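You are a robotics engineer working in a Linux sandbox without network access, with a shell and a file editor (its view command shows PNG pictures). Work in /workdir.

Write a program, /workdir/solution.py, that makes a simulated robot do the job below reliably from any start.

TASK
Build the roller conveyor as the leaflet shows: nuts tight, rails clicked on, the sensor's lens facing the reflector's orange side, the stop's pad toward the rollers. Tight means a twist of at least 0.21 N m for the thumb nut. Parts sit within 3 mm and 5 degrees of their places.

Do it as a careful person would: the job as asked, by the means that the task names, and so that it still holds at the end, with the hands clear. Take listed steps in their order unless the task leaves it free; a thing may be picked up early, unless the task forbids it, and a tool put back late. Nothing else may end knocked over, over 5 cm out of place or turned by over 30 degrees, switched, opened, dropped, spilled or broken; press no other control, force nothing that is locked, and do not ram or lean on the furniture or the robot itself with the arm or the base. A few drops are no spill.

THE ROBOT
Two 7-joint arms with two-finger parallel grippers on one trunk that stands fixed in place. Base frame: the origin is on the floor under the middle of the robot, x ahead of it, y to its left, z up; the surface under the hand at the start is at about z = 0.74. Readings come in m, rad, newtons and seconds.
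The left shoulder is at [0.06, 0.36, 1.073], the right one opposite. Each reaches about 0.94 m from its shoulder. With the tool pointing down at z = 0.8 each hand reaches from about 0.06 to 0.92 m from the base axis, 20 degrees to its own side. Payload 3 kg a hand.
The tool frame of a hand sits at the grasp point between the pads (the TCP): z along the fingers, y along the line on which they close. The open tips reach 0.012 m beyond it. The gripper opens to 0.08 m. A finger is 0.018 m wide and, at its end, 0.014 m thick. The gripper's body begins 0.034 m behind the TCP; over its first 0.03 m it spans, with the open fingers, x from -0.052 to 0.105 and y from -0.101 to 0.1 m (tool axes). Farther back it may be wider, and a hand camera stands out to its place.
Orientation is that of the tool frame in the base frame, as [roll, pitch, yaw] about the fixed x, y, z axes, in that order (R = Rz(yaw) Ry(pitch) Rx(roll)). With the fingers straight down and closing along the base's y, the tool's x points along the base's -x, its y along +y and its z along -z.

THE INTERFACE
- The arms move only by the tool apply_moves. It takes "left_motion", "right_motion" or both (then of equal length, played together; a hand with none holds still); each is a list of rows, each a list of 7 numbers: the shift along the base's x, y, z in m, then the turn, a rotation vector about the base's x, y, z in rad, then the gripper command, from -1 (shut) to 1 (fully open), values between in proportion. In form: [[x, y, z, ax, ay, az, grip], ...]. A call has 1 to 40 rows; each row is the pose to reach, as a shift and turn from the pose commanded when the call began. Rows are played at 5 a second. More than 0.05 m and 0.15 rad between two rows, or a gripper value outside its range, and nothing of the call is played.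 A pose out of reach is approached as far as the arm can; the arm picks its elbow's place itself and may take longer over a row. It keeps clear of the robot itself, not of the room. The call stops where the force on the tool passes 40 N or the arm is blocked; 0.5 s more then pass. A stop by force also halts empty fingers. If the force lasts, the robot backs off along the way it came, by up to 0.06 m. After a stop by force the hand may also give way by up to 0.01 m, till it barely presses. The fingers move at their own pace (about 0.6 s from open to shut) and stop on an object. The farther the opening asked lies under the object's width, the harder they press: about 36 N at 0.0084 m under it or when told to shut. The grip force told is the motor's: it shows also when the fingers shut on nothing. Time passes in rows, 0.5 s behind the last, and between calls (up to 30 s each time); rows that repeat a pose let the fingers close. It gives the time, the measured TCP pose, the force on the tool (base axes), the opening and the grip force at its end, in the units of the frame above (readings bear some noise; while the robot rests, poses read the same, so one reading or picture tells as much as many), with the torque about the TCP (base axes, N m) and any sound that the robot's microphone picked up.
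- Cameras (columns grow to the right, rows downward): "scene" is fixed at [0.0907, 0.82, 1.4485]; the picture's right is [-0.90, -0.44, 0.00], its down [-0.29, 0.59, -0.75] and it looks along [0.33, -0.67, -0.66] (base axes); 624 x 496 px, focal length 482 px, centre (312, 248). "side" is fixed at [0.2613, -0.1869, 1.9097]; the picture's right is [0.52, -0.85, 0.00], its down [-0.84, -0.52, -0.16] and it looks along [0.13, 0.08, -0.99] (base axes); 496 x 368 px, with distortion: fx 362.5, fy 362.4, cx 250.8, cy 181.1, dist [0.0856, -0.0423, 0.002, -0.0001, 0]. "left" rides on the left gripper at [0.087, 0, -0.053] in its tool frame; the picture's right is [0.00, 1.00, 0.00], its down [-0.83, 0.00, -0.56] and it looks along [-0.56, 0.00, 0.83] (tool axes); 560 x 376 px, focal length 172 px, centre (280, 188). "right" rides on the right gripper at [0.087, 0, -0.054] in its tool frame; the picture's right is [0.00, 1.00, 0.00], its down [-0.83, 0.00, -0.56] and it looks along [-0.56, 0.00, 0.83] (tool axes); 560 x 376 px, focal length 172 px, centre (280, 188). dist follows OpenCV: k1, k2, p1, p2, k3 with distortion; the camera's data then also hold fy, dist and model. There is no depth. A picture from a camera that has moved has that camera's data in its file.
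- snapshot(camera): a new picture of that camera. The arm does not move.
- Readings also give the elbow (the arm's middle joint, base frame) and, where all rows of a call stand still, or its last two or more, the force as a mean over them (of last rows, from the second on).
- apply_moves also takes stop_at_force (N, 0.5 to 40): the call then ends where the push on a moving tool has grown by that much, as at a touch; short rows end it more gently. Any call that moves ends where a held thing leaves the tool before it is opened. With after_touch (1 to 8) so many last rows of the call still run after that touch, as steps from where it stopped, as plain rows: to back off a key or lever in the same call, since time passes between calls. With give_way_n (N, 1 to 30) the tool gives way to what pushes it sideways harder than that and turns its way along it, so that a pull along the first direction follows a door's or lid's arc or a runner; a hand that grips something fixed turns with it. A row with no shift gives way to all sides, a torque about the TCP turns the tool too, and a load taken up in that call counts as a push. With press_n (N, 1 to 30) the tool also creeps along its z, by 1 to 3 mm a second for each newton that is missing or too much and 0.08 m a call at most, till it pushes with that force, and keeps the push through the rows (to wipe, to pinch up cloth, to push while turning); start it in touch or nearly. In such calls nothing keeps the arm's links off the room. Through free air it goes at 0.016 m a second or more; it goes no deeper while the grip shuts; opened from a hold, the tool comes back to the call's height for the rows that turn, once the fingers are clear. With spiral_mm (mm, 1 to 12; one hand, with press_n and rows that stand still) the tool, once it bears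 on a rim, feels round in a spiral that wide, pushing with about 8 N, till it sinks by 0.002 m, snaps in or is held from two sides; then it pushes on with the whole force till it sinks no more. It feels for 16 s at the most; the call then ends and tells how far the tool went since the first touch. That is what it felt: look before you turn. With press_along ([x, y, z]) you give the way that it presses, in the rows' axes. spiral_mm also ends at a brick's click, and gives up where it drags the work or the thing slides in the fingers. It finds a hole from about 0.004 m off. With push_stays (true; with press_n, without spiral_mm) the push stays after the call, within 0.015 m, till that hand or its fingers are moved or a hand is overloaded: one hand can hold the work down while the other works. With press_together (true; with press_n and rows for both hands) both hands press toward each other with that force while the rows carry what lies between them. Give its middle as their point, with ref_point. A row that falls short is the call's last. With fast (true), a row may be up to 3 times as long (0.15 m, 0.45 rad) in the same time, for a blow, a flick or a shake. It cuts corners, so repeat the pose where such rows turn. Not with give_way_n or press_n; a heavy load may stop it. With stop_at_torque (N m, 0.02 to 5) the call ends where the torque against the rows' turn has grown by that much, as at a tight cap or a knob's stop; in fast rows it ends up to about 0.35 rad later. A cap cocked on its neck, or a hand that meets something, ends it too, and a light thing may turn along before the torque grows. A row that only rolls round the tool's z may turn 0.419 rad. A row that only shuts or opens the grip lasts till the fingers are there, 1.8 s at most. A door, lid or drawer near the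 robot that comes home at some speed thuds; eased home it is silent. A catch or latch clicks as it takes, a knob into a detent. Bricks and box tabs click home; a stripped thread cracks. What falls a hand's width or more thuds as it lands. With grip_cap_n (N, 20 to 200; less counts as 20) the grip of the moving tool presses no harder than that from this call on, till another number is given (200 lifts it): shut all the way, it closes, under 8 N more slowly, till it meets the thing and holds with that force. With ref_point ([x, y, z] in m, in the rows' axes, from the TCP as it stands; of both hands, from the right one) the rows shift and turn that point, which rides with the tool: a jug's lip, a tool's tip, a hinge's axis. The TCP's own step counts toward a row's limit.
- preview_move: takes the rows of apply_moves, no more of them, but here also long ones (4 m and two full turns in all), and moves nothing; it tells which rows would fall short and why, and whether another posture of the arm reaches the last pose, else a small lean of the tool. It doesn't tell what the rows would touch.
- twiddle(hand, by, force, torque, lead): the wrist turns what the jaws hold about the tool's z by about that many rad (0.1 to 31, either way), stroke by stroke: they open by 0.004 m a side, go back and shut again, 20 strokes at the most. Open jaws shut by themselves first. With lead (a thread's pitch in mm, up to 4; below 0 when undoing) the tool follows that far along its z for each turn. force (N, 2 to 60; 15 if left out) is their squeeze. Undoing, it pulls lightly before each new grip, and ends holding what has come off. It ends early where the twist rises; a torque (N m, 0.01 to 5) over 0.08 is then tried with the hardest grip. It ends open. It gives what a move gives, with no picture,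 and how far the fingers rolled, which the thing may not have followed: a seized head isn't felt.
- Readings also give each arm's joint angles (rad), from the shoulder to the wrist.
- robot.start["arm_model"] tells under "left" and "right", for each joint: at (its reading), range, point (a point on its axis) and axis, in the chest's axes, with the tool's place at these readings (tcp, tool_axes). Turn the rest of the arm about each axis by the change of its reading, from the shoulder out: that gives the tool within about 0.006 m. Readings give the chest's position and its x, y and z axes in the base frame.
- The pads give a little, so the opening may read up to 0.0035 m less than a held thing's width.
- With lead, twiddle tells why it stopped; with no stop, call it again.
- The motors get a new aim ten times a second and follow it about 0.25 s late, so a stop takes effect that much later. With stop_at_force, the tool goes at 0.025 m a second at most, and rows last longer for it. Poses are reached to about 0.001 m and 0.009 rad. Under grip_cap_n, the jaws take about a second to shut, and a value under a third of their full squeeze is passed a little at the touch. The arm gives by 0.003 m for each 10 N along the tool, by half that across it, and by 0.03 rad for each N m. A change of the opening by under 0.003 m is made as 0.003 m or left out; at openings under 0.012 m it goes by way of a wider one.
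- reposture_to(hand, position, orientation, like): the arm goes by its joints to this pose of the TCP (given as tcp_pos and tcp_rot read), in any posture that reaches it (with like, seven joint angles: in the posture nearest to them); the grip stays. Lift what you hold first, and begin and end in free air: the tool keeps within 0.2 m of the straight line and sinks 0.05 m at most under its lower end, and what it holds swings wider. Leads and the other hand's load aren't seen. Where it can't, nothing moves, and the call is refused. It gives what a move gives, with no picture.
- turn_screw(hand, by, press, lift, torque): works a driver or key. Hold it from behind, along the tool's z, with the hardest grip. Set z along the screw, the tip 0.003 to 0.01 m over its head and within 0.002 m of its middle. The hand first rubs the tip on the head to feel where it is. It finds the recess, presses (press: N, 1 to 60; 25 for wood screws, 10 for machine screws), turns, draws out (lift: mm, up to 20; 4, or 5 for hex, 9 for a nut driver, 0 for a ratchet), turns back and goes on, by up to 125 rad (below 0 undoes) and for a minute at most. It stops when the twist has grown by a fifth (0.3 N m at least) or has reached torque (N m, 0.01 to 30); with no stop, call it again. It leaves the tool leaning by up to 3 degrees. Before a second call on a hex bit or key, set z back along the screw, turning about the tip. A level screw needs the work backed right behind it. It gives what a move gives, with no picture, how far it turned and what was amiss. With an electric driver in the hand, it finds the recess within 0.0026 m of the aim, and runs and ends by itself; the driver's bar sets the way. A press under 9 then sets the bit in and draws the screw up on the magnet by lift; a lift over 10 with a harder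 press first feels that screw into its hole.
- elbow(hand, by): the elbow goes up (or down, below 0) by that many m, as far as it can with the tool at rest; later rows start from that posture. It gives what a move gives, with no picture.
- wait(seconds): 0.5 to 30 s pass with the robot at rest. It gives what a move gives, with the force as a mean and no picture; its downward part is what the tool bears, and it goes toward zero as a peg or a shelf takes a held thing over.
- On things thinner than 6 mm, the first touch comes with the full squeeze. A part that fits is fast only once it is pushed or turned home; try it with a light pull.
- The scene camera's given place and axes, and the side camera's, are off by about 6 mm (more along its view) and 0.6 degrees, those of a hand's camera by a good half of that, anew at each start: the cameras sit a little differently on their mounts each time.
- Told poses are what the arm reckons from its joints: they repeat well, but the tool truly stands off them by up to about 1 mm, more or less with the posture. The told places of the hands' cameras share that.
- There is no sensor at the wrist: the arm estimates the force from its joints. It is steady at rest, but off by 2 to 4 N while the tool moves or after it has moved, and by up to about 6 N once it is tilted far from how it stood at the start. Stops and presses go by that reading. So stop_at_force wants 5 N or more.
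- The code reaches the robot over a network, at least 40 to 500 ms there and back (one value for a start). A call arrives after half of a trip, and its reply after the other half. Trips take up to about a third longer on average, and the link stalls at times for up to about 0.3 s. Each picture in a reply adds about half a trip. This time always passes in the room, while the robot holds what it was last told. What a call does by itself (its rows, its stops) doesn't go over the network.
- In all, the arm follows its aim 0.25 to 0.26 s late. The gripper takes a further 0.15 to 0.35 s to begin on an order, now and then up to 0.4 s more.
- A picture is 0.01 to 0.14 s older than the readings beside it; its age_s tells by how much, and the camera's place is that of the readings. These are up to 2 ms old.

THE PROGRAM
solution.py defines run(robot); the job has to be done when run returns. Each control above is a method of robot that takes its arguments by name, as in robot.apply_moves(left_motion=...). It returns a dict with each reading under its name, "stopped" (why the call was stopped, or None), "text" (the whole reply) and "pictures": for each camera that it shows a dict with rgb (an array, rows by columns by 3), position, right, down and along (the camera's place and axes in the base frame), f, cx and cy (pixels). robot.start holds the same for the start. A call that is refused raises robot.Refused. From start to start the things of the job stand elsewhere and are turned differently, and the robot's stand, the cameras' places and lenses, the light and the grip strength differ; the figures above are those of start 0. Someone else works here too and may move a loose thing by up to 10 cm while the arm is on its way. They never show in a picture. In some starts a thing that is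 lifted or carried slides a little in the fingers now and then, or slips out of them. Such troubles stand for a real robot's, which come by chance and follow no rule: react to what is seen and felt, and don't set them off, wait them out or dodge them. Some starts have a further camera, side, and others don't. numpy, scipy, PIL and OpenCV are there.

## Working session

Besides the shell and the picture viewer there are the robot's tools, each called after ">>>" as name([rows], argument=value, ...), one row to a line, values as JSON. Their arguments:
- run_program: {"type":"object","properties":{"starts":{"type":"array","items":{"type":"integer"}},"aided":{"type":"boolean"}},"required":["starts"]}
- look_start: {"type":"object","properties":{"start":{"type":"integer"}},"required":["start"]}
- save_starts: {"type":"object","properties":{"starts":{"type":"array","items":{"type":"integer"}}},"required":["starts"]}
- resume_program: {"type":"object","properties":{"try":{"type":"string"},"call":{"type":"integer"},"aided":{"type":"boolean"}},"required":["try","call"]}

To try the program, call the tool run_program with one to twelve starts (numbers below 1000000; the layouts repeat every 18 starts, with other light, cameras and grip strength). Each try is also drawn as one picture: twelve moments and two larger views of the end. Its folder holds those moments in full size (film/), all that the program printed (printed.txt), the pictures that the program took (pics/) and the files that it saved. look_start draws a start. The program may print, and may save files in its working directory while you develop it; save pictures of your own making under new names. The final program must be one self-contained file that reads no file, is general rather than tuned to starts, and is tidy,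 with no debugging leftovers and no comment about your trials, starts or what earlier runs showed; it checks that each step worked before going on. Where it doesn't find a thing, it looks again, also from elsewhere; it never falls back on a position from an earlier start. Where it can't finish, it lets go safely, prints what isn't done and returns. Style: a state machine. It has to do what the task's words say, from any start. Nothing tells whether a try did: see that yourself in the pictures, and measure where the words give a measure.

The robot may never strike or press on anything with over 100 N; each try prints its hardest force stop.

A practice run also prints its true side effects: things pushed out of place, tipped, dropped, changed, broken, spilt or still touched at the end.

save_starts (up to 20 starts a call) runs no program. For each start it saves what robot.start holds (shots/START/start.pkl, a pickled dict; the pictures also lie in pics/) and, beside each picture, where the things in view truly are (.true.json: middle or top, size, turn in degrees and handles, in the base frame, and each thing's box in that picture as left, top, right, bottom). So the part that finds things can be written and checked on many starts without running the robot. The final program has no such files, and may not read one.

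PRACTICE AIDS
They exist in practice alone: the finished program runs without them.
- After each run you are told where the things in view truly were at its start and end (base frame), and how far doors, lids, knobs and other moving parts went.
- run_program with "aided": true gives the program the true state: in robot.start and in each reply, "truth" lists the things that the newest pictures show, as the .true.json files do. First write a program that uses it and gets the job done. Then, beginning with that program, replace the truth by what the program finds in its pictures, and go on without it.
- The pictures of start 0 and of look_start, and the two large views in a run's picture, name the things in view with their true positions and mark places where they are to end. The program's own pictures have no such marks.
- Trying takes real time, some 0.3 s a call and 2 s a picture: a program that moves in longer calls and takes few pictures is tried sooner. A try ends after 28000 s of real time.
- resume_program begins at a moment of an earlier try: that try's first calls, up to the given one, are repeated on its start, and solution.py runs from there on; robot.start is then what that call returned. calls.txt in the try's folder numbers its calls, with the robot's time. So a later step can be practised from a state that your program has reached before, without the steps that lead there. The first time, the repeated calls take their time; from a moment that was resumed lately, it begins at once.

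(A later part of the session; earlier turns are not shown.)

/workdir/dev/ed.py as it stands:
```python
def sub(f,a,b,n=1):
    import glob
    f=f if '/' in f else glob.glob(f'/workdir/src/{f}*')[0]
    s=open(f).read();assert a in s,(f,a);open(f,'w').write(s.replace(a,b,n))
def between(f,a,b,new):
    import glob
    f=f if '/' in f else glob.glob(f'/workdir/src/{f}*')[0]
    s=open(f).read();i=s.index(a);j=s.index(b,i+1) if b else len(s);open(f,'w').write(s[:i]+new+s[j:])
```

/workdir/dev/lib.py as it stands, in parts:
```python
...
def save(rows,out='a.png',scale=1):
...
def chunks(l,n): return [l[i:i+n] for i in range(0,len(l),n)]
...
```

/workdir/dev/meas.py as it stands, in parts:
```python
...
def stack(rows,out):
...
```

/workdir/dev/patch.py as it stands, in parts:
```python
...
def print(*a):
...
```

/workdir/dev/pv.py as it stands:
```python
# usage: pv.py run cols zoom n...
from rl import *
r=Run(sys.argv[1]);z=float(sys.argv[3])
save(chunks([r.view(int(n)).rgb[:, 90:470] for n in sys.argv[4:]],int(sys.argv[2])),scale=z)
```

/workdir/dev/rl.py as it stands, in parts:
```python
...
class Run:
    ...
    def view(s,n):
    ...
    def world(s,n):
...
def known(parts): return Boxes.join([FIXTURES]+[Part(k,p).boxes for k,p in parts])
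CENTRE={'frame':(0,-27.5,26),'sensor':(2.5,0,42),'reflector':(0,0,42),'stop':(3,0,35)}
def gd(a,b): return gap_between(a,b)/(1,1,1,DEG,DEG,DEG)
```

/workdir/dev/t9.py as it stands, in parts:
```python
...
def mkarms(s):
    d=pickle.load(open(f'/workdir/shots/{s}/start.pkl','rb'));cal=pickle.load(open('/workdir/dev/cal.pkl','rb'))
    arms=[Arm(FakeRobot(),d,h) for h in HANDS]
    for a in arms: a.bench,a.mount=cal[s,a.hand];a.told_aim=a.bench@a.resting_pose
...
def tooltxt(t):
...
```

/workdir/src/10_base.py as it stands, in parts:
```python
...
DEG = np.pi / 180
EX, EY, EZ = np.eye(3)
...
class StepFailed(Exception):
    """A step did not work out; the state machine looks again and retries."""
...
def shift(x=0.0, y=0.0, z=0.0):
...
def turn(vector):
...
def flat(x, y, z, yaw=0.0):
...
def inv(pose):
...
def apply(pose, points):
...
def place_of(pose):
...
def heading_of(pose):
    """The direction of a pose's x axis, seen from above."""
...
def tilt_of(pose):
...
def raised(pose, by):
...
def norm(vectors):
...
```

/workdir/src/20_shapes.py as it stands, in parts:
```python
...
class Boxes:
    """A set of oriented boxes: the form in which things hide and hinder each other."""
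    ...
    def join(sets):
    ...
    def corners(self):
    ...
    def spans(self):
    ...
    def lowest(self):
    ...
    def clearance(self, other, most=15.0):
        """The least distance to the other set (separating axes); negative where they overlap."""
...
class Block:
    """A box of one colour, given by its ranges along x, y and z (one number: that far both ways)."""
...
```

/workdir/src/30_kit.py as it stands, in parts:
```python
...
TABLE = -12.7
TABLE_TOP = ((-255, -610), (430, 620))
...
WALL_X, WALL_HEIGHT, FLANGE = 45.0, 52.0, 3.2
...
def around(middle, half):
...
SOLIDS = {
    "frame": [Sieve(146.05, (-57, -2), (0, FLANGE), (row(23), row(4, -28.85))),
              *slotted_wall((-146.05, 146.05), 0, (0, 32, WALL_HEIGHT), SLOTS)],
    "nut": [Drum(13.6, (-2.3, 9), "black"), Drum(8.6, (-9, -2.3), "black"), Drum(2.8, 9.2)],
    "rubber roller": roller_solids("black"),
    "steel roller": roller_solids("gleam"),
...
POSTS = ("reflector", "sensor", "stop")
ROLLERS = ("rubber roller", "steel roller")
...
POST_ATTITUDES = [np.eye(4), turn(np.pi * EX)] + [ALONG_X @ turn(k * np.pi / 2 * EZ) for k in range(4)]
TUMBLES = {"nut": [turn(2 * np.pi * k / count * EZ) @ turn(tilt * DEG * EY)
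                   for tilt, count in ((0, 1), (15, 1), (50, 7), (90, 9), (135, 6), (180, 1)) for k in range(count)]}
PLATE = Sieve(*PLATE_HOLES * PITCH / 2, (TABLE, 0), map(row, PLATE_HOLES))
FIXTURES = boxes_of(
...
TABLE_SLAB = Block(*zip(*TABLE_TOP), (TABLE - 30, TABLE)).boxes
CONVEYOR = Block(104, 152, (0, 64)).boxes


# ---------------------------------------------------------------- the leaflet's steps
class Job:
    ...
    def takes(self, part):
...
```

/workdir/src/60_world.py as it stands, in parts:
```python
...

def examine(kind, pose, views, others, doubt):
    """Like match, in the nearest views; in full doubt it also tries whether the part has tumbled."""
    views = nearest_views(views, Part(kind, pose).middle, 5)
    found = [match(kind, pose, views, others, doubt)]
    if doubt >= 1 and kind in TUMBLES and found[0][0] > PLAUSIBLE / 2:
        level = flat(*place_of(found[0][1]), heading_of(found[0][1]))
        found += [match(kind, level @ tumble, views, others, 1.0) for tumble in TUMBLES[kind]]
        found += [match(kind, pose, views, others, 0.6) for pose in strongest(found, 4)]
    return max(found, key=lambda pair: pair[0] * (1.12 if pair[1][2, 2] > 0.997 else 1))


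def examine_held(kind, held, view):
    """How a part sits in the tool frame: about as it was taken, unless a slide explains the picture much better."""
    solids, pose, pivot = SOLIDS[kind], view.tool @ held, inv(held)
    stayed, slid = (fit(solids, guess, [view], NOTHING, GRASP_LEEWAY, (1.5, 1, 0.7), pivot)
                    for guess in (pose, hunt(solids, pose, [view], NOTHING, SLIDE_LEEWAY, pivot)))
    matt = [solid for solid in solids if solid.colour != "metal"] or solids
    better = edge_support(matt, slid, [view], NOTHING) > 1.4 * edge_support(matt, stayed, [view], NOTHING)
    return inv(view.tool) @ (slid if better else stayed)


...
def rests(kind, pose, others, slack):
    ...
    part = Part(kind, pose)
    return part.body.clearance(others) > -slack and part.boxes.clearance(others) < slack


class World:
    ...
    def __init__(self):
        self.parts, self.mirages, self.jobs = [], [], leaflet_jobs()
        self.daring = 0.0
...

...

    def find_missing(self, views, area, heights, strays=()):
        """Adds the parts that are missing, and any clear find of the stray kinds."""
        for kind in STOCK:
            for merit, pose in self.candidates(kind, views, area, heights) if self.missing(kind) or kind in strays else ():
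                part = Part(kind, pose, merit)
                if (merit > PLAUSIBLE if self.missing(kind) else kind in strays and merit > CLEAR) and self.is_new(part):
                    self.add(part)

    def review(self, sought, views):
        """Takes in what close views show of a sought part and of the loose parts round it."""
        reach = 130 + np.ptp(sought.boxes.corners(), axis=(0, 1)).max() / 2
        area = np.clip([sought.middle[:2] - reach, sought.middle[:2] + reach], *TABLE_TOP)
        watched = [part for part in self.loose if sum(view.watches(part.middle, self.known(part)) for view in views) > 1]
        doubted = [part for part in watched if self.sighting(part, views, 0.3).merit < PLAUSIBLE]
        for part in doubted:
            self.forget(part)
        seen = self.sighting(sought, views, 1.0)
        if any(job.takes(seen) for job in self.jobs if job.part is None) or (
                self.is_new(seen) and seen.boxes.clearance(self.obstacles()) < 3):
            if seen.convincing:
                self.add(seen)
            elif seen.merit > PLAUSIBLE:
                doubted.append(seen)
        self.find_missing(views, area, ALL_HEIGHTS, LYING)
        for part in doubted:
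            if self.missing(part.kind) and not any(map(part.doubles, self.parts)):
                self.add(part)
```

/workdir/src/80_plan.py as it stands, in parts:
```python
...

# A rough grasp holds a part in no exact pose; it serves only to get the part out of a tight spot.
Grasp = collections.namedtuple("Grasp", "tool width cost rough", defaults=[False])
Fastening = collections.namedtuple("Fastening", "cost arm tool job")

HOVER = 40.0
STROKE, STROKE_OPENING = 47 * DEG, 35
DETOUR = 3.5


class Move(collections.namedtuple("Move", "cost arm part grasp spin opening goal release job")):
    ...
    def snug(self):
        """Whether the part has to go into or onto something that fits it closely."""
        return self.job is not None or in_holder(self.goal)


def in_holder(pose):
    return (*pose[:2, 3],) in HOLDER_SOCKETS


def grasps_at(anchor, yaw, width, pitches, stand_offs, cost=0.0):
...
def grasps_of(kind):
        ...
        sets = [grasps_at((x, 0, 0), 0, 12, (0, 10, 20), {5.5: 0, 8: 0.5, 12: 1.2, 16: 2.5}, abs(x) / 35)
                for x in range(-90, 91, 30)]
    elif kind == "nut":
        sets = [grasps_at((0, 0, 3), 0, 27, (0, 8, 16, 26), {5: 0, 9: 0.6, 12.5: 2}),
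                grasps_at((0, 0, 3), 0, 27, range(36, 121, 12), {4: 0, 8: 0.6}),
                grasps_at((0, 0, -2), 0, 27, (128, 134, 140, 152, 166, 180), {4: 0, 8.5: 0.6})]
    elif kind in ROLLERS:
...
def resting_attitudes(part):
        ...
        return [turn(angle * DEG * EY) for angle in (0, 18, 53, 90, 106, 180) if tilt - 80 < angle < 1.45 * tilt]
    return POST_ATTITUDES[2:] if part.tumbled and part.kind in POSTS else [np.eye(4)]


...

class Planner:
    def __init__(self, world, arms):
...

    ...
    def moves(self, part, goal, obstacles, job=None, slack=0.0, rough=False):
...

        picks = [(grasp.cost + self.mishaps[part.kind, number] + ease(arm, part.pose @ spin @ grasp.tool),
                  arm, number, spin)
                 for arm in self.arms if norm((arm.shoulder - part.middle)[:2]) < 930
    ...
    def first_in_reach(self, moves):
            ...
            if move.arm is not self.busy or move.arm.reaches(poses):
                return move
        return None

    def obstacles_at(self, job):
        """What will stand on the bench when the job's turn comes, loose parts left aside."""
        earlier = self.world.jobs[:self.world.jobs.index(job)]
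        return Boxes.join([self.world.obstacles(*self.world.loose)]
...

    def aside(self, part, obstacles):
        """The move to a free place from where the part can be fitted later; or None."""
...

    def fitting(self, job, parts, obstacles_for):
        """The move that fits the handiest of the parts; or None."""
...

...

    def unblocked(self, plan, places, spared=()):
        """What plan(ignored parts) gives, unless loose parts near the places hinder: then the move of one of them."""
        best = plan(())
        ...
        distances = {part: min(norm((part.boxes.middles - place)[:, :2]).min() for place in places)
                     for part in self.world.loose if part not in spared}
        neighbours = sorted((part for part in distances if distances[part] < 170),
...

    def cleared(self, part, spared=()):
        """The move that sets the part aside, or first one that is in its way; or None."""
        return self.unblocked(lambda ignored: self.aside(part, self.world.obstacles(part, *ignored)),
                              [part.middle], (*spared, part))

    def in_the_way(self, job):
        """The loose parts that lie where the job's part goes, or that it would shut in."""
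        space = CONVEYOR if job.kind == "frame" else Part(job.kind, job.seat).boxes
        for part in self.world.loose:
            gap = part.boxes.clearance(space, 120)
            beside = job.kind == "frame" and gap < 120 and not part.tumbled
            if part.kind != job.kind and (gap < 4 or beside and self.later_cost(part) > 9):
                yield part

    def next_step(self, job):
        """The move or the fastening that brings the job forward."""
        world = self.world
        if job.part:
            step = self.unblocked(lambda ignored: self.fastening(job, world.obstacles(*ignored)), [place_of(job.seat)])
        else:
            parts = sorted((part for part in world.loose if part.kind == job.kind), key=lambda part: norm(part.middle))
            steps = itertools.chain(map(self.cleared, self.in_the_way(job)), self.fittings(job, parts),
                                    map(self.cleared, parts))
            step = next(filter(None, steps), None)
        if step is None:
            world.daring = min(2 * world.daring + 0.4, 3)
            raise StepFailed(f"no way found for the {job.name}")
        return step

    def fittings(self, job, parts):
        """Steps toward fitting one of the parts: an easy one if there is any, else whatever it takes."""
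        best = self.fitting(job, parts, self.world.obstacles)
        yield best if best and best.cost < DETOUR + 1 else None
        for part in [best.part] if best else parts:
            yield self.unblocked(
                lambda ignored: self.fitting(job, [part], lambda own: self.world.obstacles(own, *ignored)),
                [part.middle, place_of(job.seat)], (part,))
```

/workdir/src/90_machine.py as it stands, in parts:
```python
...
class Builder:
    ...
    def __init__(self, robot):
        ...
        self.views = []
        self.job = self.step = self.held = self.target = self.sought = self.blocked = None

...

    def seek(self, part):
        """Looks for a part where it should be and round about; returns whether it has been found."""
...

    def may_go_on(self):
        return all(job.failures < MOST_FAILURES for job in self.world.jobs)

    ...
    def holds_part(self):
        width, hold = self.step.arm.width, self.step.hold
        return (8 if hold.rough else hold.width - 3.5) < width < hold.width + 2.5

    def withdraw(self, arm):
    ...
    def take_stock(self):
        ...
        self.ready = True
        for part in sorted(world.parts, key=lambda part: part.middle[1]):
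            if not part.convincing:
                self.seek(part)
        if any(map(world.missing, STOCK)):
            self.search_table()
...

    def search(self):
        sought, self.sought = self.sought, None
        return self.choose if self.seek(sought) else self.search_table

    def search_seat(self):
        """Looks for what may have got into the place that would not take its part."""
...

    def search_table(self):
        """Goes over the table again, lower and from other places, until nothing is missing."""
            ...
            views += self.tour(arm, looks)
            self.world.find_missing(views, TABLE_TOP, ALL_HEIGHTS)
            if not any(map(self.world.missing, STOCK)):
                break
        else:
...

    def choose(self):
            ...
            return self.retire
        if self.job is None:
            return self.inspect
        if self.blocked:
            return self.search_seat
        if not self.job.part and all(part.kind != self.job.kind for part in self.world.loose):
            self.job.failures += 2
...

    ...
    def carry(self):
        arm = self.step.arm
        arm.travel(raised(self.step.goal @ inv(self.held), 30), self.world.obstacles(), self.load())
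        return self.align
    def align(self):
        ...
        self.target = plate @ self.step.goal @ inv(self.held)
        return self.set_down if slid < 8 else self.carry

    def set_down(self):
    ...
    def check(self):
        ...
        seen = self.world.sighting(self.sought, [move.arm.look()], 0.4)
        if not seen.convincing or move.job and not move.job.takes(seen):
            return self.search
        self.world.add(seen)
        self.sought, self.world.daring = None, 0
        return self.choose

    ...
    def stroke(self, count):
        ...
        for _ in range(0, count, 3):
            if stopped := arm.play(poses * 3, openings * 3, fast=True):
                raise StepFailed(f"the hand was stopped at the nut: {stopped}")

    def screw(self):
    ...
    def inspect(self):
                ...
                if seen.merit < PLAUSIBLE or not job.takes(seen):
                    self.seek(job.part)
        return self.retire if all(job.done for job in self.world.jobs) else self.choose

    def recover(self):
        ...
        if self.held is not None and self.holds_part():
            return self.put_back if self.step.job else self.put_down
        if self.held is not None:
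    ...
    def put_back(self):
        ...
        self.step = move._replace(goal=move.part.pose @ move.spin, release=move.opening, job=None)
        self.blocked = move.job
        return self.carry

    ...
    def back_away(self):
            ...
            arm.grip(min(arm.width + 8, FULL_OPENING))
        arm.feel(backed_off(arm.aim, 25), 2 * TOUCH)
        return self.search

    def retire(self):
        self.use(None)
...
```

View /workdir/v/a.png

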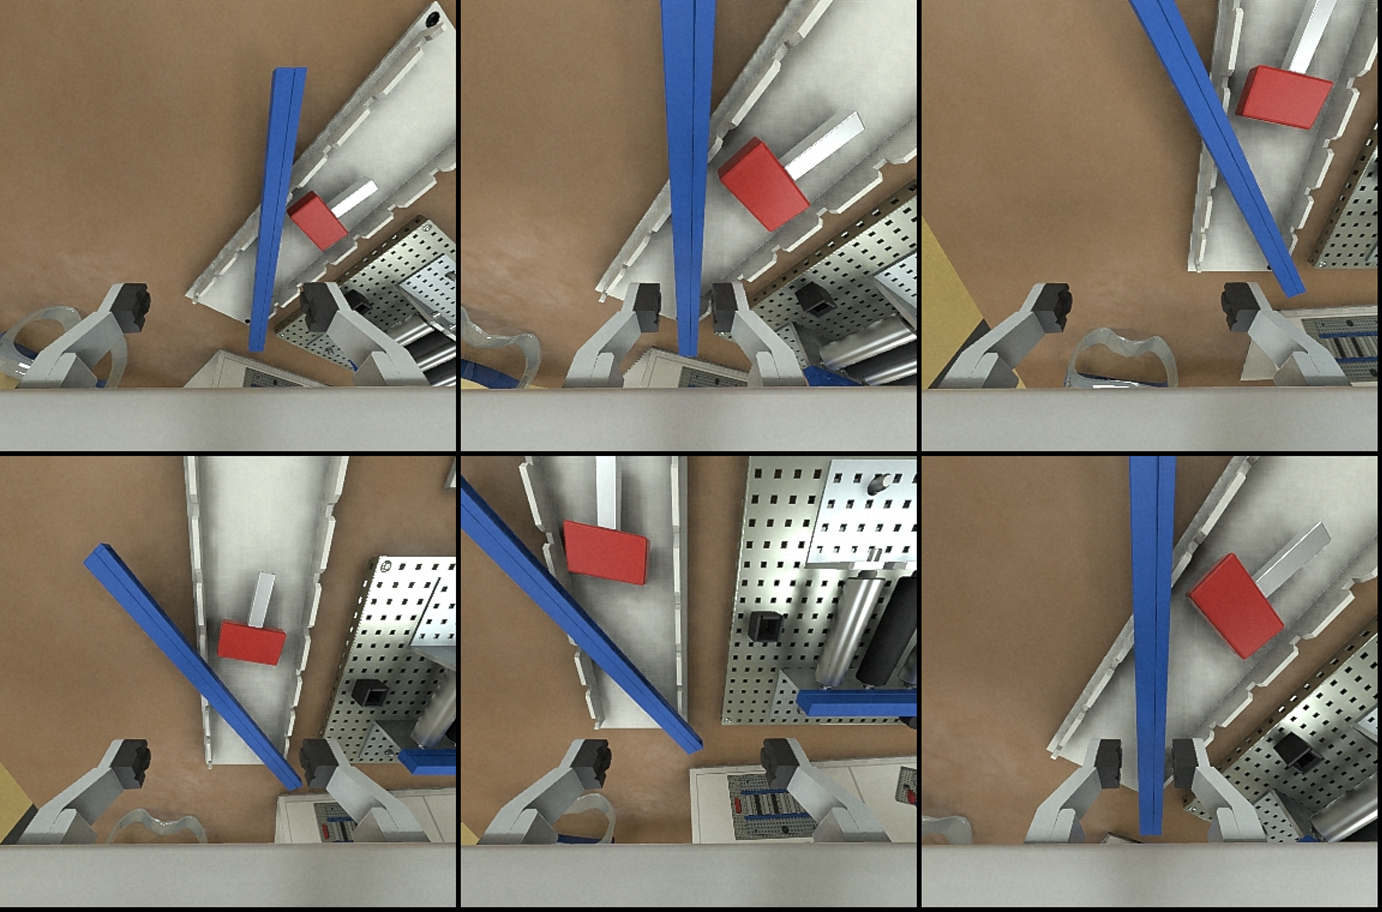

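```bash
cd /workdir/dev && cat > t25.py <<'E'
from rl import *
r=Run('018_1');w=r.world(470)
P=flat(8,-314,18.3,35*DEG)
ns=[n for n in r.v if 434<n<612]
vs=[(n,apply(inv(P),r.view(n).eye)) for n in ns if r.view(n).shows(place_of(P)[None])[0]]
vs=[(n,e) for n,e in vs if norm(e[1:])<330 and abs(e[0])<230]
vs.sort(key=lambda p:np.arctan2(p[1][1],p[1][2]))
print([(n,int(np.arctan2(e[1],e[2])/DEG),int(norm(e[1:]))) for n,e in vs])
ims=[]
for n,e in vs[:2]+vs[len(vs)//2-1:len(vs)//2+1]+vs[-6:]:
    a=np.arctan2(e[1],e[2]);Q=P@turn(-a*EX)
    A,B=np.meshgrid(np.arange(-170,170,.5),np.arange(-22,22,.25));v=r.view(n)
    ims.append(cv2.remap(v.rgb,v.project(apply(Q,np.stack([A,B,0*A],-1))).astype(np.float32),None,cv2.INTER_CUBIC))
save(chunks(ims,2))
E
python3 t25.py
```

```text
[(556, -42, 250), (447, -40, 241), (521, -39, 239), (600, -37, 232), (477, -36, 229), (609, -13, 162), (530, -13, 166), (535, -13, 166), (456, -11, 164), (544, -11, 165), (465, -10, 164), (598, -3, 183), (475, -2, 184), (537, -1, 117), (532, 0, 107), (554, 1, 184), (458, 2, 107), (611, 3, 96), (445, 11, 187), (519, 12, 188), (546, 22, 174), (467, 23, 176), (435, 25, 178), (552, 28, 209), (548, 29, 185), (469, 30, 187), (517, 36, 229), (596, 39, 237), (443, 40, 242), (473, 40, 243), (439, 51, 256), (471, 51, 293), (515, 53, 310), (441, 54, 313)]
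```

View /workdir/v/a.png

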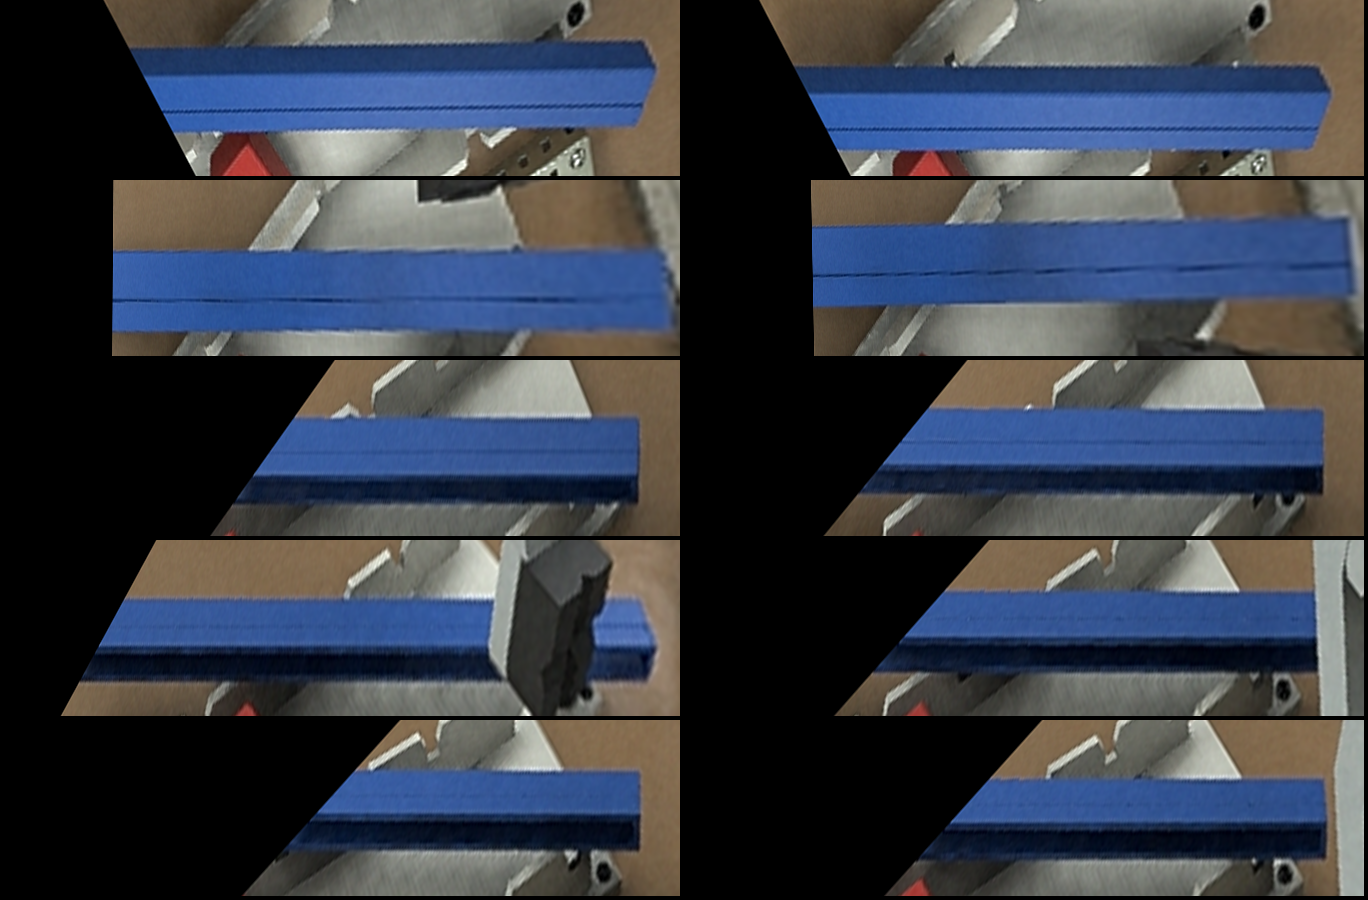

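```bash
cd /workdir/dev && sed -i 's/arms=\[Arm(FakeRobot(),d,h) for h in HANDS\]/arms=[Arm(FakeRobot(),d,set(),h) for h in HANDS]/' t9.py && cat > t26.py <<'E'
from rl import *
import t9
r=Run('018_7');w=r.world(383);arms=t9.mkarms(7);P=Planner(w,arms)
for p in w.loose: print(p.kind,p.pose[:3,3],heading_of(p.pose)/DEG,tilt_of(p.pose)/DEG)
p=[p for p in w.loose if p.kind=='reflector'][0]
ob=w.obstacles(p);here=near(ob,p.middle)
print(lifts_freely(p,here[here.middles[:,2]+here.spans()[:,2]>p.body.lowest()]))
job=[j for j in w.jobs if j.kind=='reflector'][0]
for a in arms:
  print(a.hand,a.shoulder)
  for n,g in enumerate(grasps_of('reflector')):
    if g.rough or g.cost>0.01: continue
    t=p.pose@g.tool;u=job.seat@g.tool
    if -t[2,2]>.45: print(n,t9.tooltxt(t),'ease %.1f %.1f'%(ease(a,t),ease(a,u)),'span %d %d'%(a.span(t),a.span(u)),'tw %.1f %.1f'%(a.twist(t),a.twist(u)),room_for(a,t,g.width,here,{14:0,9:.4}),room_for(a,u,g.width,ob,{8:0}))
E
python3 t26.py
```

```text
stop [-178.24 -103.13   -6.26] 152.73799513227704 0.4741188563204189
sensor [-29.94 316.92 -13.  ] 90.39436895564644 0.014649022660995055
reflector [ -32.5  -101.04  -53.57] -177.7250902485883 0.12435820640094461
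False
left [-440.97  241.46  319.91]
0 [ -33 -101   15] yaw-177 lean0 ease 0.0 0.0 span 455 420 tw -1.6 -2.2 (inf, None) (inf, None)
7 [ -33 -101   15] yaw-177 lean15 ease 0.3 0.3 span 424 374 tw -1.5 -2.2 (inf, None) (inf, None)
14 [ -34 -101   15] yaw-177 lean30 ease 1.2 1.1 span 405 345 tw -1.5 -2.2 (inf, None) (inf, None)
21 [ -34 -101   15] yaw-177 lean45 ease 2.6 2.6 span 397 339 tw -1.4 -2.2 (inf, None) (inf, None)
27 [ -34 -101   14] yaw-177 lean60 ease 4.6 4.6 span 397 351 tw -1.3 -2.1 (inf, None) (inf, None)
30 [ -31 -101   14] yaw-177 lean59 ease 4.6 4.6 span 636 645 tw -1.8 -2.3 (inf, None) (inf, None)
36 [ -31 -101   15] yaw-177 lean44 ease 2.6 2.6 span 589 591 tw -1.8 -2.2 (inf, None) (inf, None)
42 [ -32 -101   15] yaw-177 lean29 ease 1.1 1.1 span 541 533 tw -1.7 -2.2 (inf, None) (inf, None)
49 [ -32 -101   15] yaw-177 lean14 ease 0.3 0.3 span 495 475 tw -1.7 -2.2 (inf, None) (inf, None)
58 [ -33 -101   15] yaw2 lean0 ease 0.0 0.0 span 455 420 tw 1.5 0.9 (inf, None) (inf, None)
65 [ -32 -101   15] yaw2 lean14 ease 0.3 0.3 span 495 475 tw 1.5 0.9 (inf, None) (inf, None)
72 [ -32 -101   15] yaw2 lean29 ease 1.1 1.1 span 541 533 tw 1.4 0.9 (inf, None) (inf, None)
79 [ -31 -101   15] yaw2 lean44 ease 2.6 2.6 span 589 591 tw 1.4 0.9 (inf, None) (inf, None)
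85 [ -31 -101   14] yaw2 lean59 ease 4.6 4.6 span 636 645 tw 1.3 0.9 (inf, None) (inf, None)
88 [ -34 -101   14] yaw2 lean60 ease 4.6 4.6 span 397 351 tw 1.8 1.0 (inf, None) (inf, None)
94 [ -34 -101   15] yaw2 lean45 ease 2.6 2.6 span 397 339 tw 1.8 1.0 (inf, None) (inf, None)
100 [ -34 -101   15] yaw2 lean30 ease 1.2 1.1 span 405 345 tw 1.7 1.0 (inf, None) (inf, None)
107 [ -33 -101   15] yaw2 lean15 ease 0.3 0.3 span 424 374 tw 1.6 0.9 (inf, None) (inf, None)
right [-439.49 -479.73  319.92]
0 [ -33 -101   15] yaw-177 lean0 ease 0.0 inf span 477 734 tw 1.6 1.4 (inf, None) (inf, None)
7 [ -33 -101   15] yaw-177 lean15 ease 0.3 inf span 445 705 tw 1.6 1.4 (inf, None) (inf, None)
14 [ -34 -101   15] yaw-177 lean30 ease 1.2 inf span 425 683 tw 1.5 1.3 (inf, None) (inf, None)
21 [ -34 -101   15] yaw-177 lean45 ease 2.6 inf span 416 669 tw 1.4 1.3 (inf, None) (inf, None)
27 [ -34 -101   14] yaw-177 lean60 ease 4.6 inf span 416 664 tw 1.4 1.2 (inf, None) (inf, None)
30 [ -31 -101   14] yaw-177 lean59 ease 4.6 inf span 661 881 tw 1.8 1.6 (inf, None) (inf, None)
36 [ -31 -101   15] yaw-177 lean44 ease 2.6 inf span 614 845 tw 1.8 1.6 (inf, None) (inf, None)
42 [ -32 -101   15] yaw-177 lean29 ease 1.1 inf span 565 807 tw 1.8 1.5 (inf, None) (inf, None)
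49 [ -32 -101   15] yaw-177 lean14 ease 0.3 inf span 518 769 tw 1.7 1.5 (inf, None) (inf, None)
58 [ -33 -101   15] yaw2 lean0 ease 0.0 inf span 477 734 tw -1.5 -1.7 (inf, None) (inf, None)
65 [ -32 -101   15] yaw2 lean14 ease 0.3 inf span 518 769 tw -1.4 -1.7 (inf, None) (inf, None)
72 [ -32 -101   15] yaw2 lean29 ease 1.1 inf span 565 807 tw -1.4 -1.6 (inf, None) (inf, None)
79 [ -31 -101   15] yaw2 lean44 ease 2.6 inf span 614 845 tw -1.4 -1.6 (inf, None) (inf, None)
85 [ -31 -101   14] yaw2 lean59 ease 4.6 inf span 661 881 tw -1.3 -1.5 (inf, None) (inf, None)
88 [ -34 -101   14] yaw2 lean60 ease 4.6 inf span 416 664 tw -1.8 -1.9 (inf, None) (inf, None)
94 [ -34 -101   15] yaw2 lean45 ease 2.6 inf span 416 669 tw -1.7 -1.9 (inf, None) (inf, None)
100 [ -34 -101   15] yaw2 lean30 ease 1.2 inf span 425 683 tw -1.6 -1.8 (inf, None) (inf, None)
107 [ -33 -101   15] yaw2 lean15 ease 0.3 inf span 445 705 tw -1.6 -1.8 (inf, None) (inf, None)
```

```bash
cd /workdir && grep -n -E "(sight|found) reflector" runs/018_start7/log.txt | sed -E 's/ +/ /g' | cut -c1-200; cd dev; python3 pv.py 018_7 3 1.0 $(grep -E "sight reflector" ../runs/018_start7/log.txt | tail -1 | sed -E 's/[^[]*\[([^]]*)\].*/\1/; s/,//g')
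```

```text
18: found reflector m0.35 [-127.4 -191.4 -12.4] y176.5 t0.3 terr[ 0.5 -0.2 0.3] yaw-94.0 tilt0
111: sight reflector [209, 211, 213] m0.13 [-127.1 -192.8 -13.5] y177.8 t0.3 d [ 0.3 -1.4 -1.1 0. 0.2 1.2] terr[ 0.9 -1.6 -0.8] yaw-94.0 tilt0
113: found reflector m0.27 [ -32.5 -101. -53.6] y-177.7 t0.1 terr[ 95.4 90. -40.9] yaw-94.0 tilt0
```

View /workdir/v/a.png

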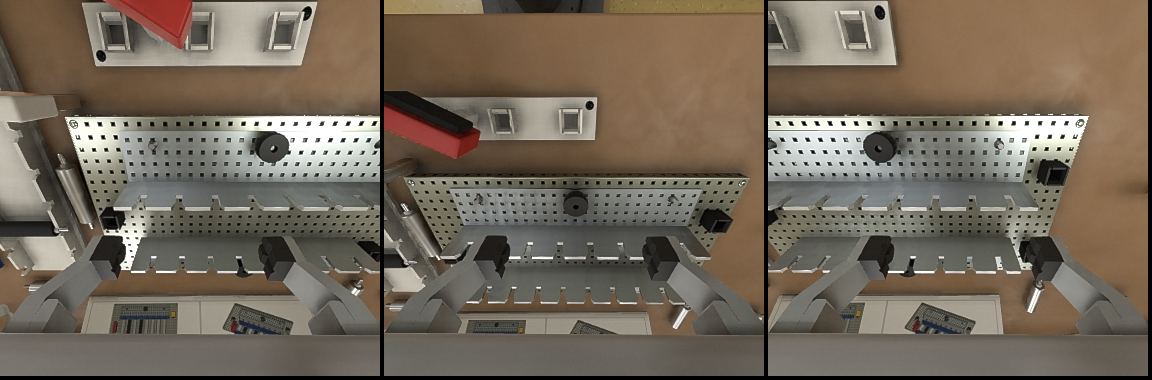

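```bash
cd /workdir && for f in runs/01[678]_start*/log.txt; do echo -n "$f: "; grep -E "twiddle|nut fasten|STOP.*limit at 40" $f | awk '/fasten/{printf " | %s",$7} /twiddle/{printf " %s%s",$2,($4=="None"?"":"*")} /STOP/{printf " STOP"}'; echo; done; grep -n -B1 -A1 "limit at 40" runs/018_start7/log.txt | cut -c1-330; grep -n -A3 -E "^ *(20[3-6])[ :.]" runs/018_start7/calls.txt | cut -c1-260 | head
```

```text
runs/016_start12/log.txt: 
runs/016_start2/log.txt: 
runs/016_start5/log.txt:  | left 0.017* 0.244* | left 0.244* 0.244*
runs/016_start9/log.txt:  | left 0.017* 0.017* | left 0.698 0.017* 0.017*
runs/017_start0/log.txt:  | left 0.157* 0.017* | left 0.017* 0.017*
runs/017_start10/log.txt:  | left 0.017* 0.017* | left 0.297* 0.436*
runs/017_start12/log.txt:  | left 0.157* 0.017* | left 0.436* 0.017*
runs/017_start5/log.txt:  | left 0.227* 0.297*
runs/018_start0/log.txt:  | left 0.017* 0.017* | left 0.017* 0.017*
runs/018_start1/log.txt:  | left 0.017* 0.017* | left 0.017* 0.14*
runs/018_start3/log.txt:  | left 0.017* 0.017* | left 0.698 STOP | left 0.017* 0.017*
runs/018_start7/log.txt:  | right 0.436* 0.0* | left STOP | left 0.017* 0.017*
105-   feel #198 left -0.1 err [ 0.3 -0.1 -0.1 -0.1 -0.  -0. ] F [-0.5, 0.1, 1.0] w34.5
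106:   #206 STOP stopped in row 25 (left hand): the force on the tool passed its limit at 40 N (the reading heard None F [-0.6, -0.5, 0.7] [-89.8   0.6  25.9] y47.2 t0.2
107:PRINT screw: the hand was stopped at the nut: stopped in row 25 (left hand): the force on the tool passed its limit at 40 N (the readings are from after the stop); the commanded pose is now the measured one
108- > recover #206
203:203 533.1 s apply_moves
204:204 543.4 s apply_moves
205:205 553.7 s apply_moves
206:206 560.9 s apply_moves
207-207 563.0 s apply_moves
208-208 565.9 s apply_moves
209-209 566.1 s snapshot
```

```bash
cd /workdir/dev && cp -r ../src ../src_018 && python3 - <<'E'
from ed import *
# ---- kit
sub('30','''                   for tilt, count in ((0, 1), (15, 1), (50, 7), (90, 9), (135, 6), (180, 1)) for k in range(count)]}
''','''                   for tilt, count in ((0, 1), (15, 1), (50, 7), (90, 9), (135, 6), (180, 1)) for k in range(count)],
           "rail": [turn(k * np.pi / 2 * EX) for k in range(4)]}
RAIL_MARKS = SOLIDS["rail"] + [Block(149, 6.3, around(-2.5, 0.5)), Block(146, 3, (-9.9, -9.5))]
''')
sub('30','''CONVEYOR = Block(104, 152, (0, 64)).boxes
''','''CONVEYOR = Block(104, 152, (0, 64)).boxes
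CHANNEL = Block(WALL_X - 8, 140, (0, WALL_HEIGHT)).boxes
''')
# ---- world
between('60','def examine(kind','def examine_held','''def examine(kind, pose, views, others, doubt):
    """Like match, in the nearest views; in full doubt it also tries whether the part has tumbled."""
    def worth(merit, pose):
        return merit * (1.12 if pose[2, 2] > 0.997 else 1)

    views = nearest_views(views, Part(kind, pose).middle, 5)
    merit, pose = match(kind, pose, views, others, doubt)
    if doubt < 1 or kind not in TUMBLES or merit < PLAUSIBLE / 2:
        return merit, pose
    level = pose if kind == "rail" else shift(*place_of(pose))
    found = [(merit, pose)] + [match(kind, level @ tumble, views, others, 1.0) for tumble in TUMBLES[kind]]
    found += [match(kind, pose, views, others, 0.6) for pose in strongest(found, 4)]
    merit, pose = max(found, key=lambda pair: worth(*pair))
    if kind == "rail":
        pose = max(pose, pose @ turn(np.pi * EX), key=lambda way: worth(edge_support(RAIL_MARKS, way, views, others), way))
    return merit, pose


''')
sub('60','''    return part.body.clearance(others) > -slack and part.boxes.clearance(others) < slack
''','''    return min(part.body.clearance(others), part.boxes.lowest() - TABLE, -part.boxes.clearance(others)) > -slack
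''')
sub('60','''        self.parts, self.mirages, self.jobs = [], [], leaflet_jobs()''','''        self.parts, self.doubts, self.mirages, self.jobs = [], [], [], leaflet_jobs()''')
between('60','    def find_missing',None,'''    def find_missing(self, views, area, heights, strays=()):
        """Adds the parts that are missing, and any clear find of the stray kinds; weak finds stay in doubt."""
        for kind in [kind for kind in STOCK if self.missing(kind) or kind in strays]:
            for merit, pose in self.candidates(kind, views, area, heights):
                part = Part(kind, pose, merit)
                wanted = merit > PLAUSIBLE if self.missing(kind) else kind in strays and merit > CLEAR
                if wanted and self.is_new(part):
                    self.add(part)
                    self.doubts += [part] * (not part.convincing)

    def review(self, sought, views):
        """Takes in what close views show of a sought part; parts round it that they do not bear out come into doubt."""
        reach = 130 + np.ptp(sought.boxes.corners(), axis=(0, 1)).max() / 2
        area = np.clip([sought.middle[:2] - reach, sought.middle[:2] + reach], *TABLE_TOP)
        self.forget(sought)
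        faint = [part for part in self.loose if sum(view.watches(part.middle, self.known(part)) for view in views) > 1
                 and self.sighting(part, views, 0.3).merit < PLAUSIBLE]
        seen = self.sighting(sought, views, 1.0)
        possible = any(job.takes(seen) for job in self.jobs if job.part is None) or (
            self.is_new(seen) and rests(seen.kind, seen.pose, Boxes.join([self.known(), TABLE_SLAB]), 3))
        if possible and seen.convincing:
            self.add(seen)
        self.find_missing(views, area, ALL_HEIGHTS, {part.kind for part in self.loose} & {*ROLLERS})
        if possible and seen.merit > PLAUSIBLE and self.missing(seen.kind) and not any(map(seen.doubles, self.parts)):
            self.add(seen)
        if seen not in self.parts and not sought.convincing:
            self.mirages.append(sought)
        self.doubts += faint
''')
# ---- plan
sub('80','''DETOUR = 3.5
''','''DETOUR = 3.5
ALOFT = 140.0
''')
sub('80','''        return self.job is not None or in_holder(self.goal)
''','''        return self.job is not None or in_holder(self.goal)

    @property
    def aloft(self):
        """Whether the part is held out for the other hand."""
        return self.goal[2, 3] == ALOFT
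''')
sub('80','''                for x in range(-90, 91, 30)]
''','''                for x in range(-90, 91, 30)]
        sets += [[grasp._replace(tool=tumble @ grasp.tool)
                  for grasp in grasps_at((x, 0, 0), 0, width, (0, 10, 20), {7.5: 0, 10: 0.6, 13: 1.5}, abs(x) / 35)]
                 for tumble, width in zip(TUMBLES[kind][1:], (19, 12, 19)) for x in range(-60, 61, 30)]
''')
sub('80','''    return POST_ATTITUDES[2:] if part.tumbled and part.kind in POSTS else [np.eye(4)]
''','''    if part.tumbled and part.kind in (*POSTS, "rail"):
        return TUMBLES.get(part.kind, POST_ATTITUDES[2:])
    return [np.eye(4)]
''')
sub('80','''        picks = [(grasp.cost + self.mishaps[part.kind, number] + ease(arm, part.pose @ spin @ grasp.tool),
                  arm, number, spin)''','''        picks = [(grasp.cost + self.mishaps[part.kind, number] + self.mishaps[part, arm, number]
                  + ease(arm, part.pose @ spin @ grasp.tool), arm, number, spin)''')
sub('80','''                return move
        return None

    def obstacles_at''','''                return move
            for number, grasp in enumerate(grasps_of(move.part.kind)):
                self.mishaps[move.part, move.arm, number] += 2 * np.allclose(grasp.tool[:, :3], move.hold.tool[:, :3])
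        return None

    def obstacles_at''')
between('80','    def aside(self','    def fitting(self','''    def offering_poses(self, rail):
        """Poses in the air between the arms, in which one hand holds a rail and the other can take it crosswise."""
        x, y, _ = np.mean([arm.shoulder for arm in self.arms], 0)
        return [shift(x + 410, y, ALOFT) @ turn(np.pi / 4 * EX) @ tumble for tumble in TUMBLES[rail.kind]]

    def aside(self, part, obstacles, giver=None):
        """The move to a free place from where the part can be fitted later, or None; giver: an arm that holds it."""
        options, poses = [], self.table_poses(part)
        if part.tumbled and part.kind in POSTS:
            poses = self.holder_poses(part) + poses
        elif part.tumbled and part.kind == "rail" and not giver:
            poses = self.offering_poses(part) + poses
        for rank, pose in enumerate(poses):
            moves = self.moves(part, pose, obstacles, None, 6 if giver else 0.5, self.world.daring and not in_holder(pose))
            if moves := [move for move in moves if not giver or can_take_over(move, giver)]:
                later = self.later_cost(Part(part.kind, pose)) + 0.1 * rank
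                options += [(-move.cost - later, move) for move in moves[:3]]
            if any(rank + 4 + 2 * worth >= 0 for worth, _ in options):
                break
        return self.first_in_reach(strongest(options, len(options)))

''')
sub('80','''class Planner:''','''def can_take_over(move, giver):
    """Whether the move's hand stands back to back with the giver's, so that the cameras are out of the way."""
    beside = inv(giver.pose) @ move.pick
    return move.arm is not giver and beside[0, 0] < -0.99 and beside[0, 3] < -70 and move.pick[1, 2] * giver.side > 0


class Planner:''')
sub('80','''    def unblocked(self, plan, places, spared=()):
        """What plan(ignored parts) gives, unless loose parts near the places hinder: then the move of one of them."""''',
'''    def unblocked(self, plan, places, spared=(), fitted=()):
        """What plan(ignored parts) gives, unless loose or these fitted parts hinder: then the move of one of them."""''')
sub('80','''for part in self.world.loose if part not in spared}''','''for part in [*self.world.loose, *fitted] if part not in spared}''')
between('80','    def cleared(self',None,'''    def cleared(self, part, spared=()):
        """The move that sets the part aside, or first one that is in its way; or None."""
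        fitted = [job.part for job in self.world.jobs if job.part and job.kind in (*ROLLERS, "rail")]
        buried = part.middle[2] < 30 and part.boxes.clearance(CHANNEL) < 0 and all(it.kind != "rail" for it in fitted)
        return self.unblocked(lambda ignored: self.aside(part, self.world.obstacles(part, *ignored)),
                              [part.middle], (*spared, part), fitted if buried else ())

    def in_the_way(self, job):
        """The loose parts that lie where the job's part goes, or that it would shut in."""
        space = CONVEYOR if job.kind == "frame" else Boxes.join([CHANNEL, Part(job.kind, job.seat).boxes])
        for part in self.world.loose:
            gap = part.boxes.clearance(space, 120)
            if gap < 4 or job.kind == "frame" and gap < 120 and not part.tumbled and self.later_cost(part) > 9:
                yield part

    def steps_with(self, job, parts):
        """Steps that fit one of the parts, an easy one first; then those that set one aside. Some may be None."""
        suited = [part for part in parts if part.kind == job.kind]
        best = self.fitting(job, suited, self.world.obstacles)
        yield best if best and best.cost < DETOUR + 1 else None
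        for part in [best.part] if best else suited:
            yield self.unblocked(
                lambda ignored: self.fitting(job, [part], lambda own: self.world.obstacles(own, *ignored)),
                [part.middle, place_of(job.seat)], (part,))
        yield from map(self.cleared, parts)

    def next_step(self, job):
        """The move or the fastening that brings the job forward."""
        world = self.world
        parts = sorted((part for part in world.loose if part.kind == job.kind), key=lambda part: norm(part.middle))
        if job.part:
            step = self.unblocked(lambda ignored: self.fastening(job, world.obstacles(*ignored)), [place_of(job.seat)])
        else:
            choices = itertools.chain(([part] for part in self.in_the_way(job)), [parts])
            step = next((step for choice in choices for step in self.steps_with(job, choice) if step), None)
        if step is None:
            world.doubts += parts * (0 < world.daring < 3)
            world.daring = min(2 * world.daring + 0.4, 3)
            raise StepFailed(f"no way found for the {job.name}")
        return step
''')
# ---- machine
sub('90',"self.target = self.sought = self.blocked = None","self.target = self.sought = None")
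between('90','    def seek(self','    def may_go_on','''    def resolve_doubts(self):
        """Looks for each part that is in doubt where it should be, and round about."""
        world, reviewed = self.world, []
        while world.doubts and len(reviewed) < 12:
            part = world.doubts.pop(0)
            if not any(old.kind == part.kind and norm(old.middle - part.middle) < 15 for old in reviewed):
                reviewed.append(part)
                world.review(part, self.look_around(part.middle))
        world.doubts = []

''')
sub('90','''        for part in sorted(world.parts, key=lambda part: part.middle[1]):
            if not part.convincing:
                self.seek(part)
''','''        world.doubts.sort(key=lambda part: part.middle[1])
        self.resolve_doubts()
''')
between('90','    def search(self','    def search_table','''    def search(self):
        self.resolve_doubts()
        return self.search_table if any(map(self.world.missing, STOCK)) else self.choose

''')
sub('90','''            self.world.find_missing(views, TABLE_TOP, ALL_HEIGHTS)
''','''            self.world.find_missing(views, TABLE_TOP, ALL_HEIGHTS)
            self.resolve_doubts()
''')
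sub('90','''        if self.job is None:
            return self.inspect
        if self.blocked:
            return self.search_seat
''','''        if self.world.doubts:
            return self.search
        if self.job is None:
            return self.inspect
''')
sub('90','''        arm = self.step.arm
        arm.travel(raised(self.step.goal''','''        arm = self.use(self.step.arm)
        arm.travel(raised(self.step.goal''')
sub('90','''        return self.set_down if slid < 8 else self.carry
''','''        return self.carry if slid > 8 else self.hand_over if self.step.aloft else self.set_down

    def hand_over(self):
        """The other hand takes the part crosswise, and so turns it by a quarter."""
        giver, obstacles = self.step.arm, self.world.obstacles()
        part = Part(self.step.part.kind, giver.pose @ self.held)
        move = self.planner.aside(part, obstacles, giver)
        if move is None:
            raise StepFailed(f"no way found to take over the {part.kind}")
        taker = move.arm
        taker.opening = move.opening + 10
        taker.travel(backed_off(move.pick, 150), obstacles)
        taker.go(backed_off(move.pick, 30))
        if taker.feel(move.pick, TOUCH) < 4:
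            taker.grip(0)
        if not move.hold.spans(taker.width):
            taker.grip(move.opening + 10)
            taker.go(backed_off(move.pick, 150))
            raise StepFailed(f"the other hand did not get the {part.kind}")
        self.step, self.held = move, inv(move.hold.tool)
        giver.grip(giver.width + 24)
        giver.go(backed_off(giver.aim, 150))
        return self.carry
''')
sub('90','''        width, hold = self.step.arm.width, self.step.hold
        return (8 if hold.rough else hold.width - 3.5) < width < hold.width + 2.5
''','''        return self.step.hold.spans(self.step.arm.width)
''')
sub('80','''# A rough grasp holds a part in no exact pose; it serves only to get the part out of a tight spot.
Grasp = collections.namedtuple("Grasp", "tool width cost rough", defaults=[False])
Fastening = collections.namedtuple("Fastening", "cost arm tool job")

''','')
sub('80','''ALOFT = 140.0
''','''ALOFT = 140.0

Fastening = collections.namedtuple("Fastening", "cost arm tool job")


class Grasp(collections.namedtuple("Grasp", "tool width cost rough", defaults=[False])):
    """The tool's pose on a part. A rough grasp holds it in no exact pose, just to get it out of a tight spot."""

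    def spans(self, width):
        """Whether fingers that have closed to this width hold the part."""
        return (8 if self.rough else self.width - 3.5) < width < self.width + 2.5
''')
sub('90','''        if not seen.convincing or move.job and not move.job.takes(seen):
            return self.search
        self.world.add(seen)
        self.sought, self.world.daring = None, 0
        return self.choose''','''        if seen.convincing and (move.job is None or move.job.takes(seen)):
            self.world.add(seen)
        else:
            self.world.doubts.append(self.sought)
        self.sought, self.world.daring = None, 0
        return self.choose''')
sub('90','''            if stopped := arm.play(poses * 3, openings * 3, fast=True):
                raise StepFailed(f"the hand was stopped at the nut: {stopped}")
''','''            if arm.play(poses * 3, openings * 3, fast=True):
                arm.grip(STROKE_OPENING)
                break
''')
sub('90','''                    self.seek(job.part)
        return''','''                    self.world.doubts.append(job.part)
        self.resolve_doubts()
        return''')
sub('90','''            return self.put_back if self.step.job else self.put_down''','''            return self.put_back if self.step.job or self.step.aloft else self.put_down''')
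sub('90','''        self.blocked = move.job
''','''        self.world.doubts += [Part(move.job.kind, move.job.seat)] if move.job else []
''')
sub('90','''        arm.feel(backed_off(arm.aim, 25), 2 * TOUCH)
        return self.search''','''        arm.feel(backed_off(arm.aim, 25), 2 * TOUCH)
        self.world.doubts.append(self.sought)
        self.sought = None
        return self.search''')
E
cat t15.py
```

```text
# replay local searches: all candidates of lying kinds with truth errors
from rl import *
def allfinds(r,ns,area,heights,parts,kinds):
    V=[r.view(n) for n in ns];w=r.world(max(ns[0],min(r.snaps)));w.parts=[Part(*p) for p in parts];out=[]
    for j in w.jobs: j.part=None
    for kind in kinds:
        miss=w.missing(kind)
        for m,q in w.candidates(kind,V,area,heights):
            p=Part(kind,q,m)
            if m>PLAUSIBLE and w.is_new(p):
                T=[t for n in ns if (t:=r.truth(n,kind,p.middle))];e=min([norm(t[0]-p.middle) for t in T],default=999)
                w.parts.append(p);out.append('%s/%d %.2f%s%s'%(kind[:3],miss,m,'' if e<6 else ' FALSE(%d)'%e,np.int32(p.middle) if e>=6 else ''))
    return out
if __name__=='__main__':
  for r in runs(*sys.argv[1:]):
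    seen=0
    for ns,area,heights,parts in r.of('find'):
        if len(ns)==3 and seen<5: seen+=1;print(r.name,ns[0],*allfinds(r,ns,area,heights,parts,LYING),sep=' | ',flush=True)
```

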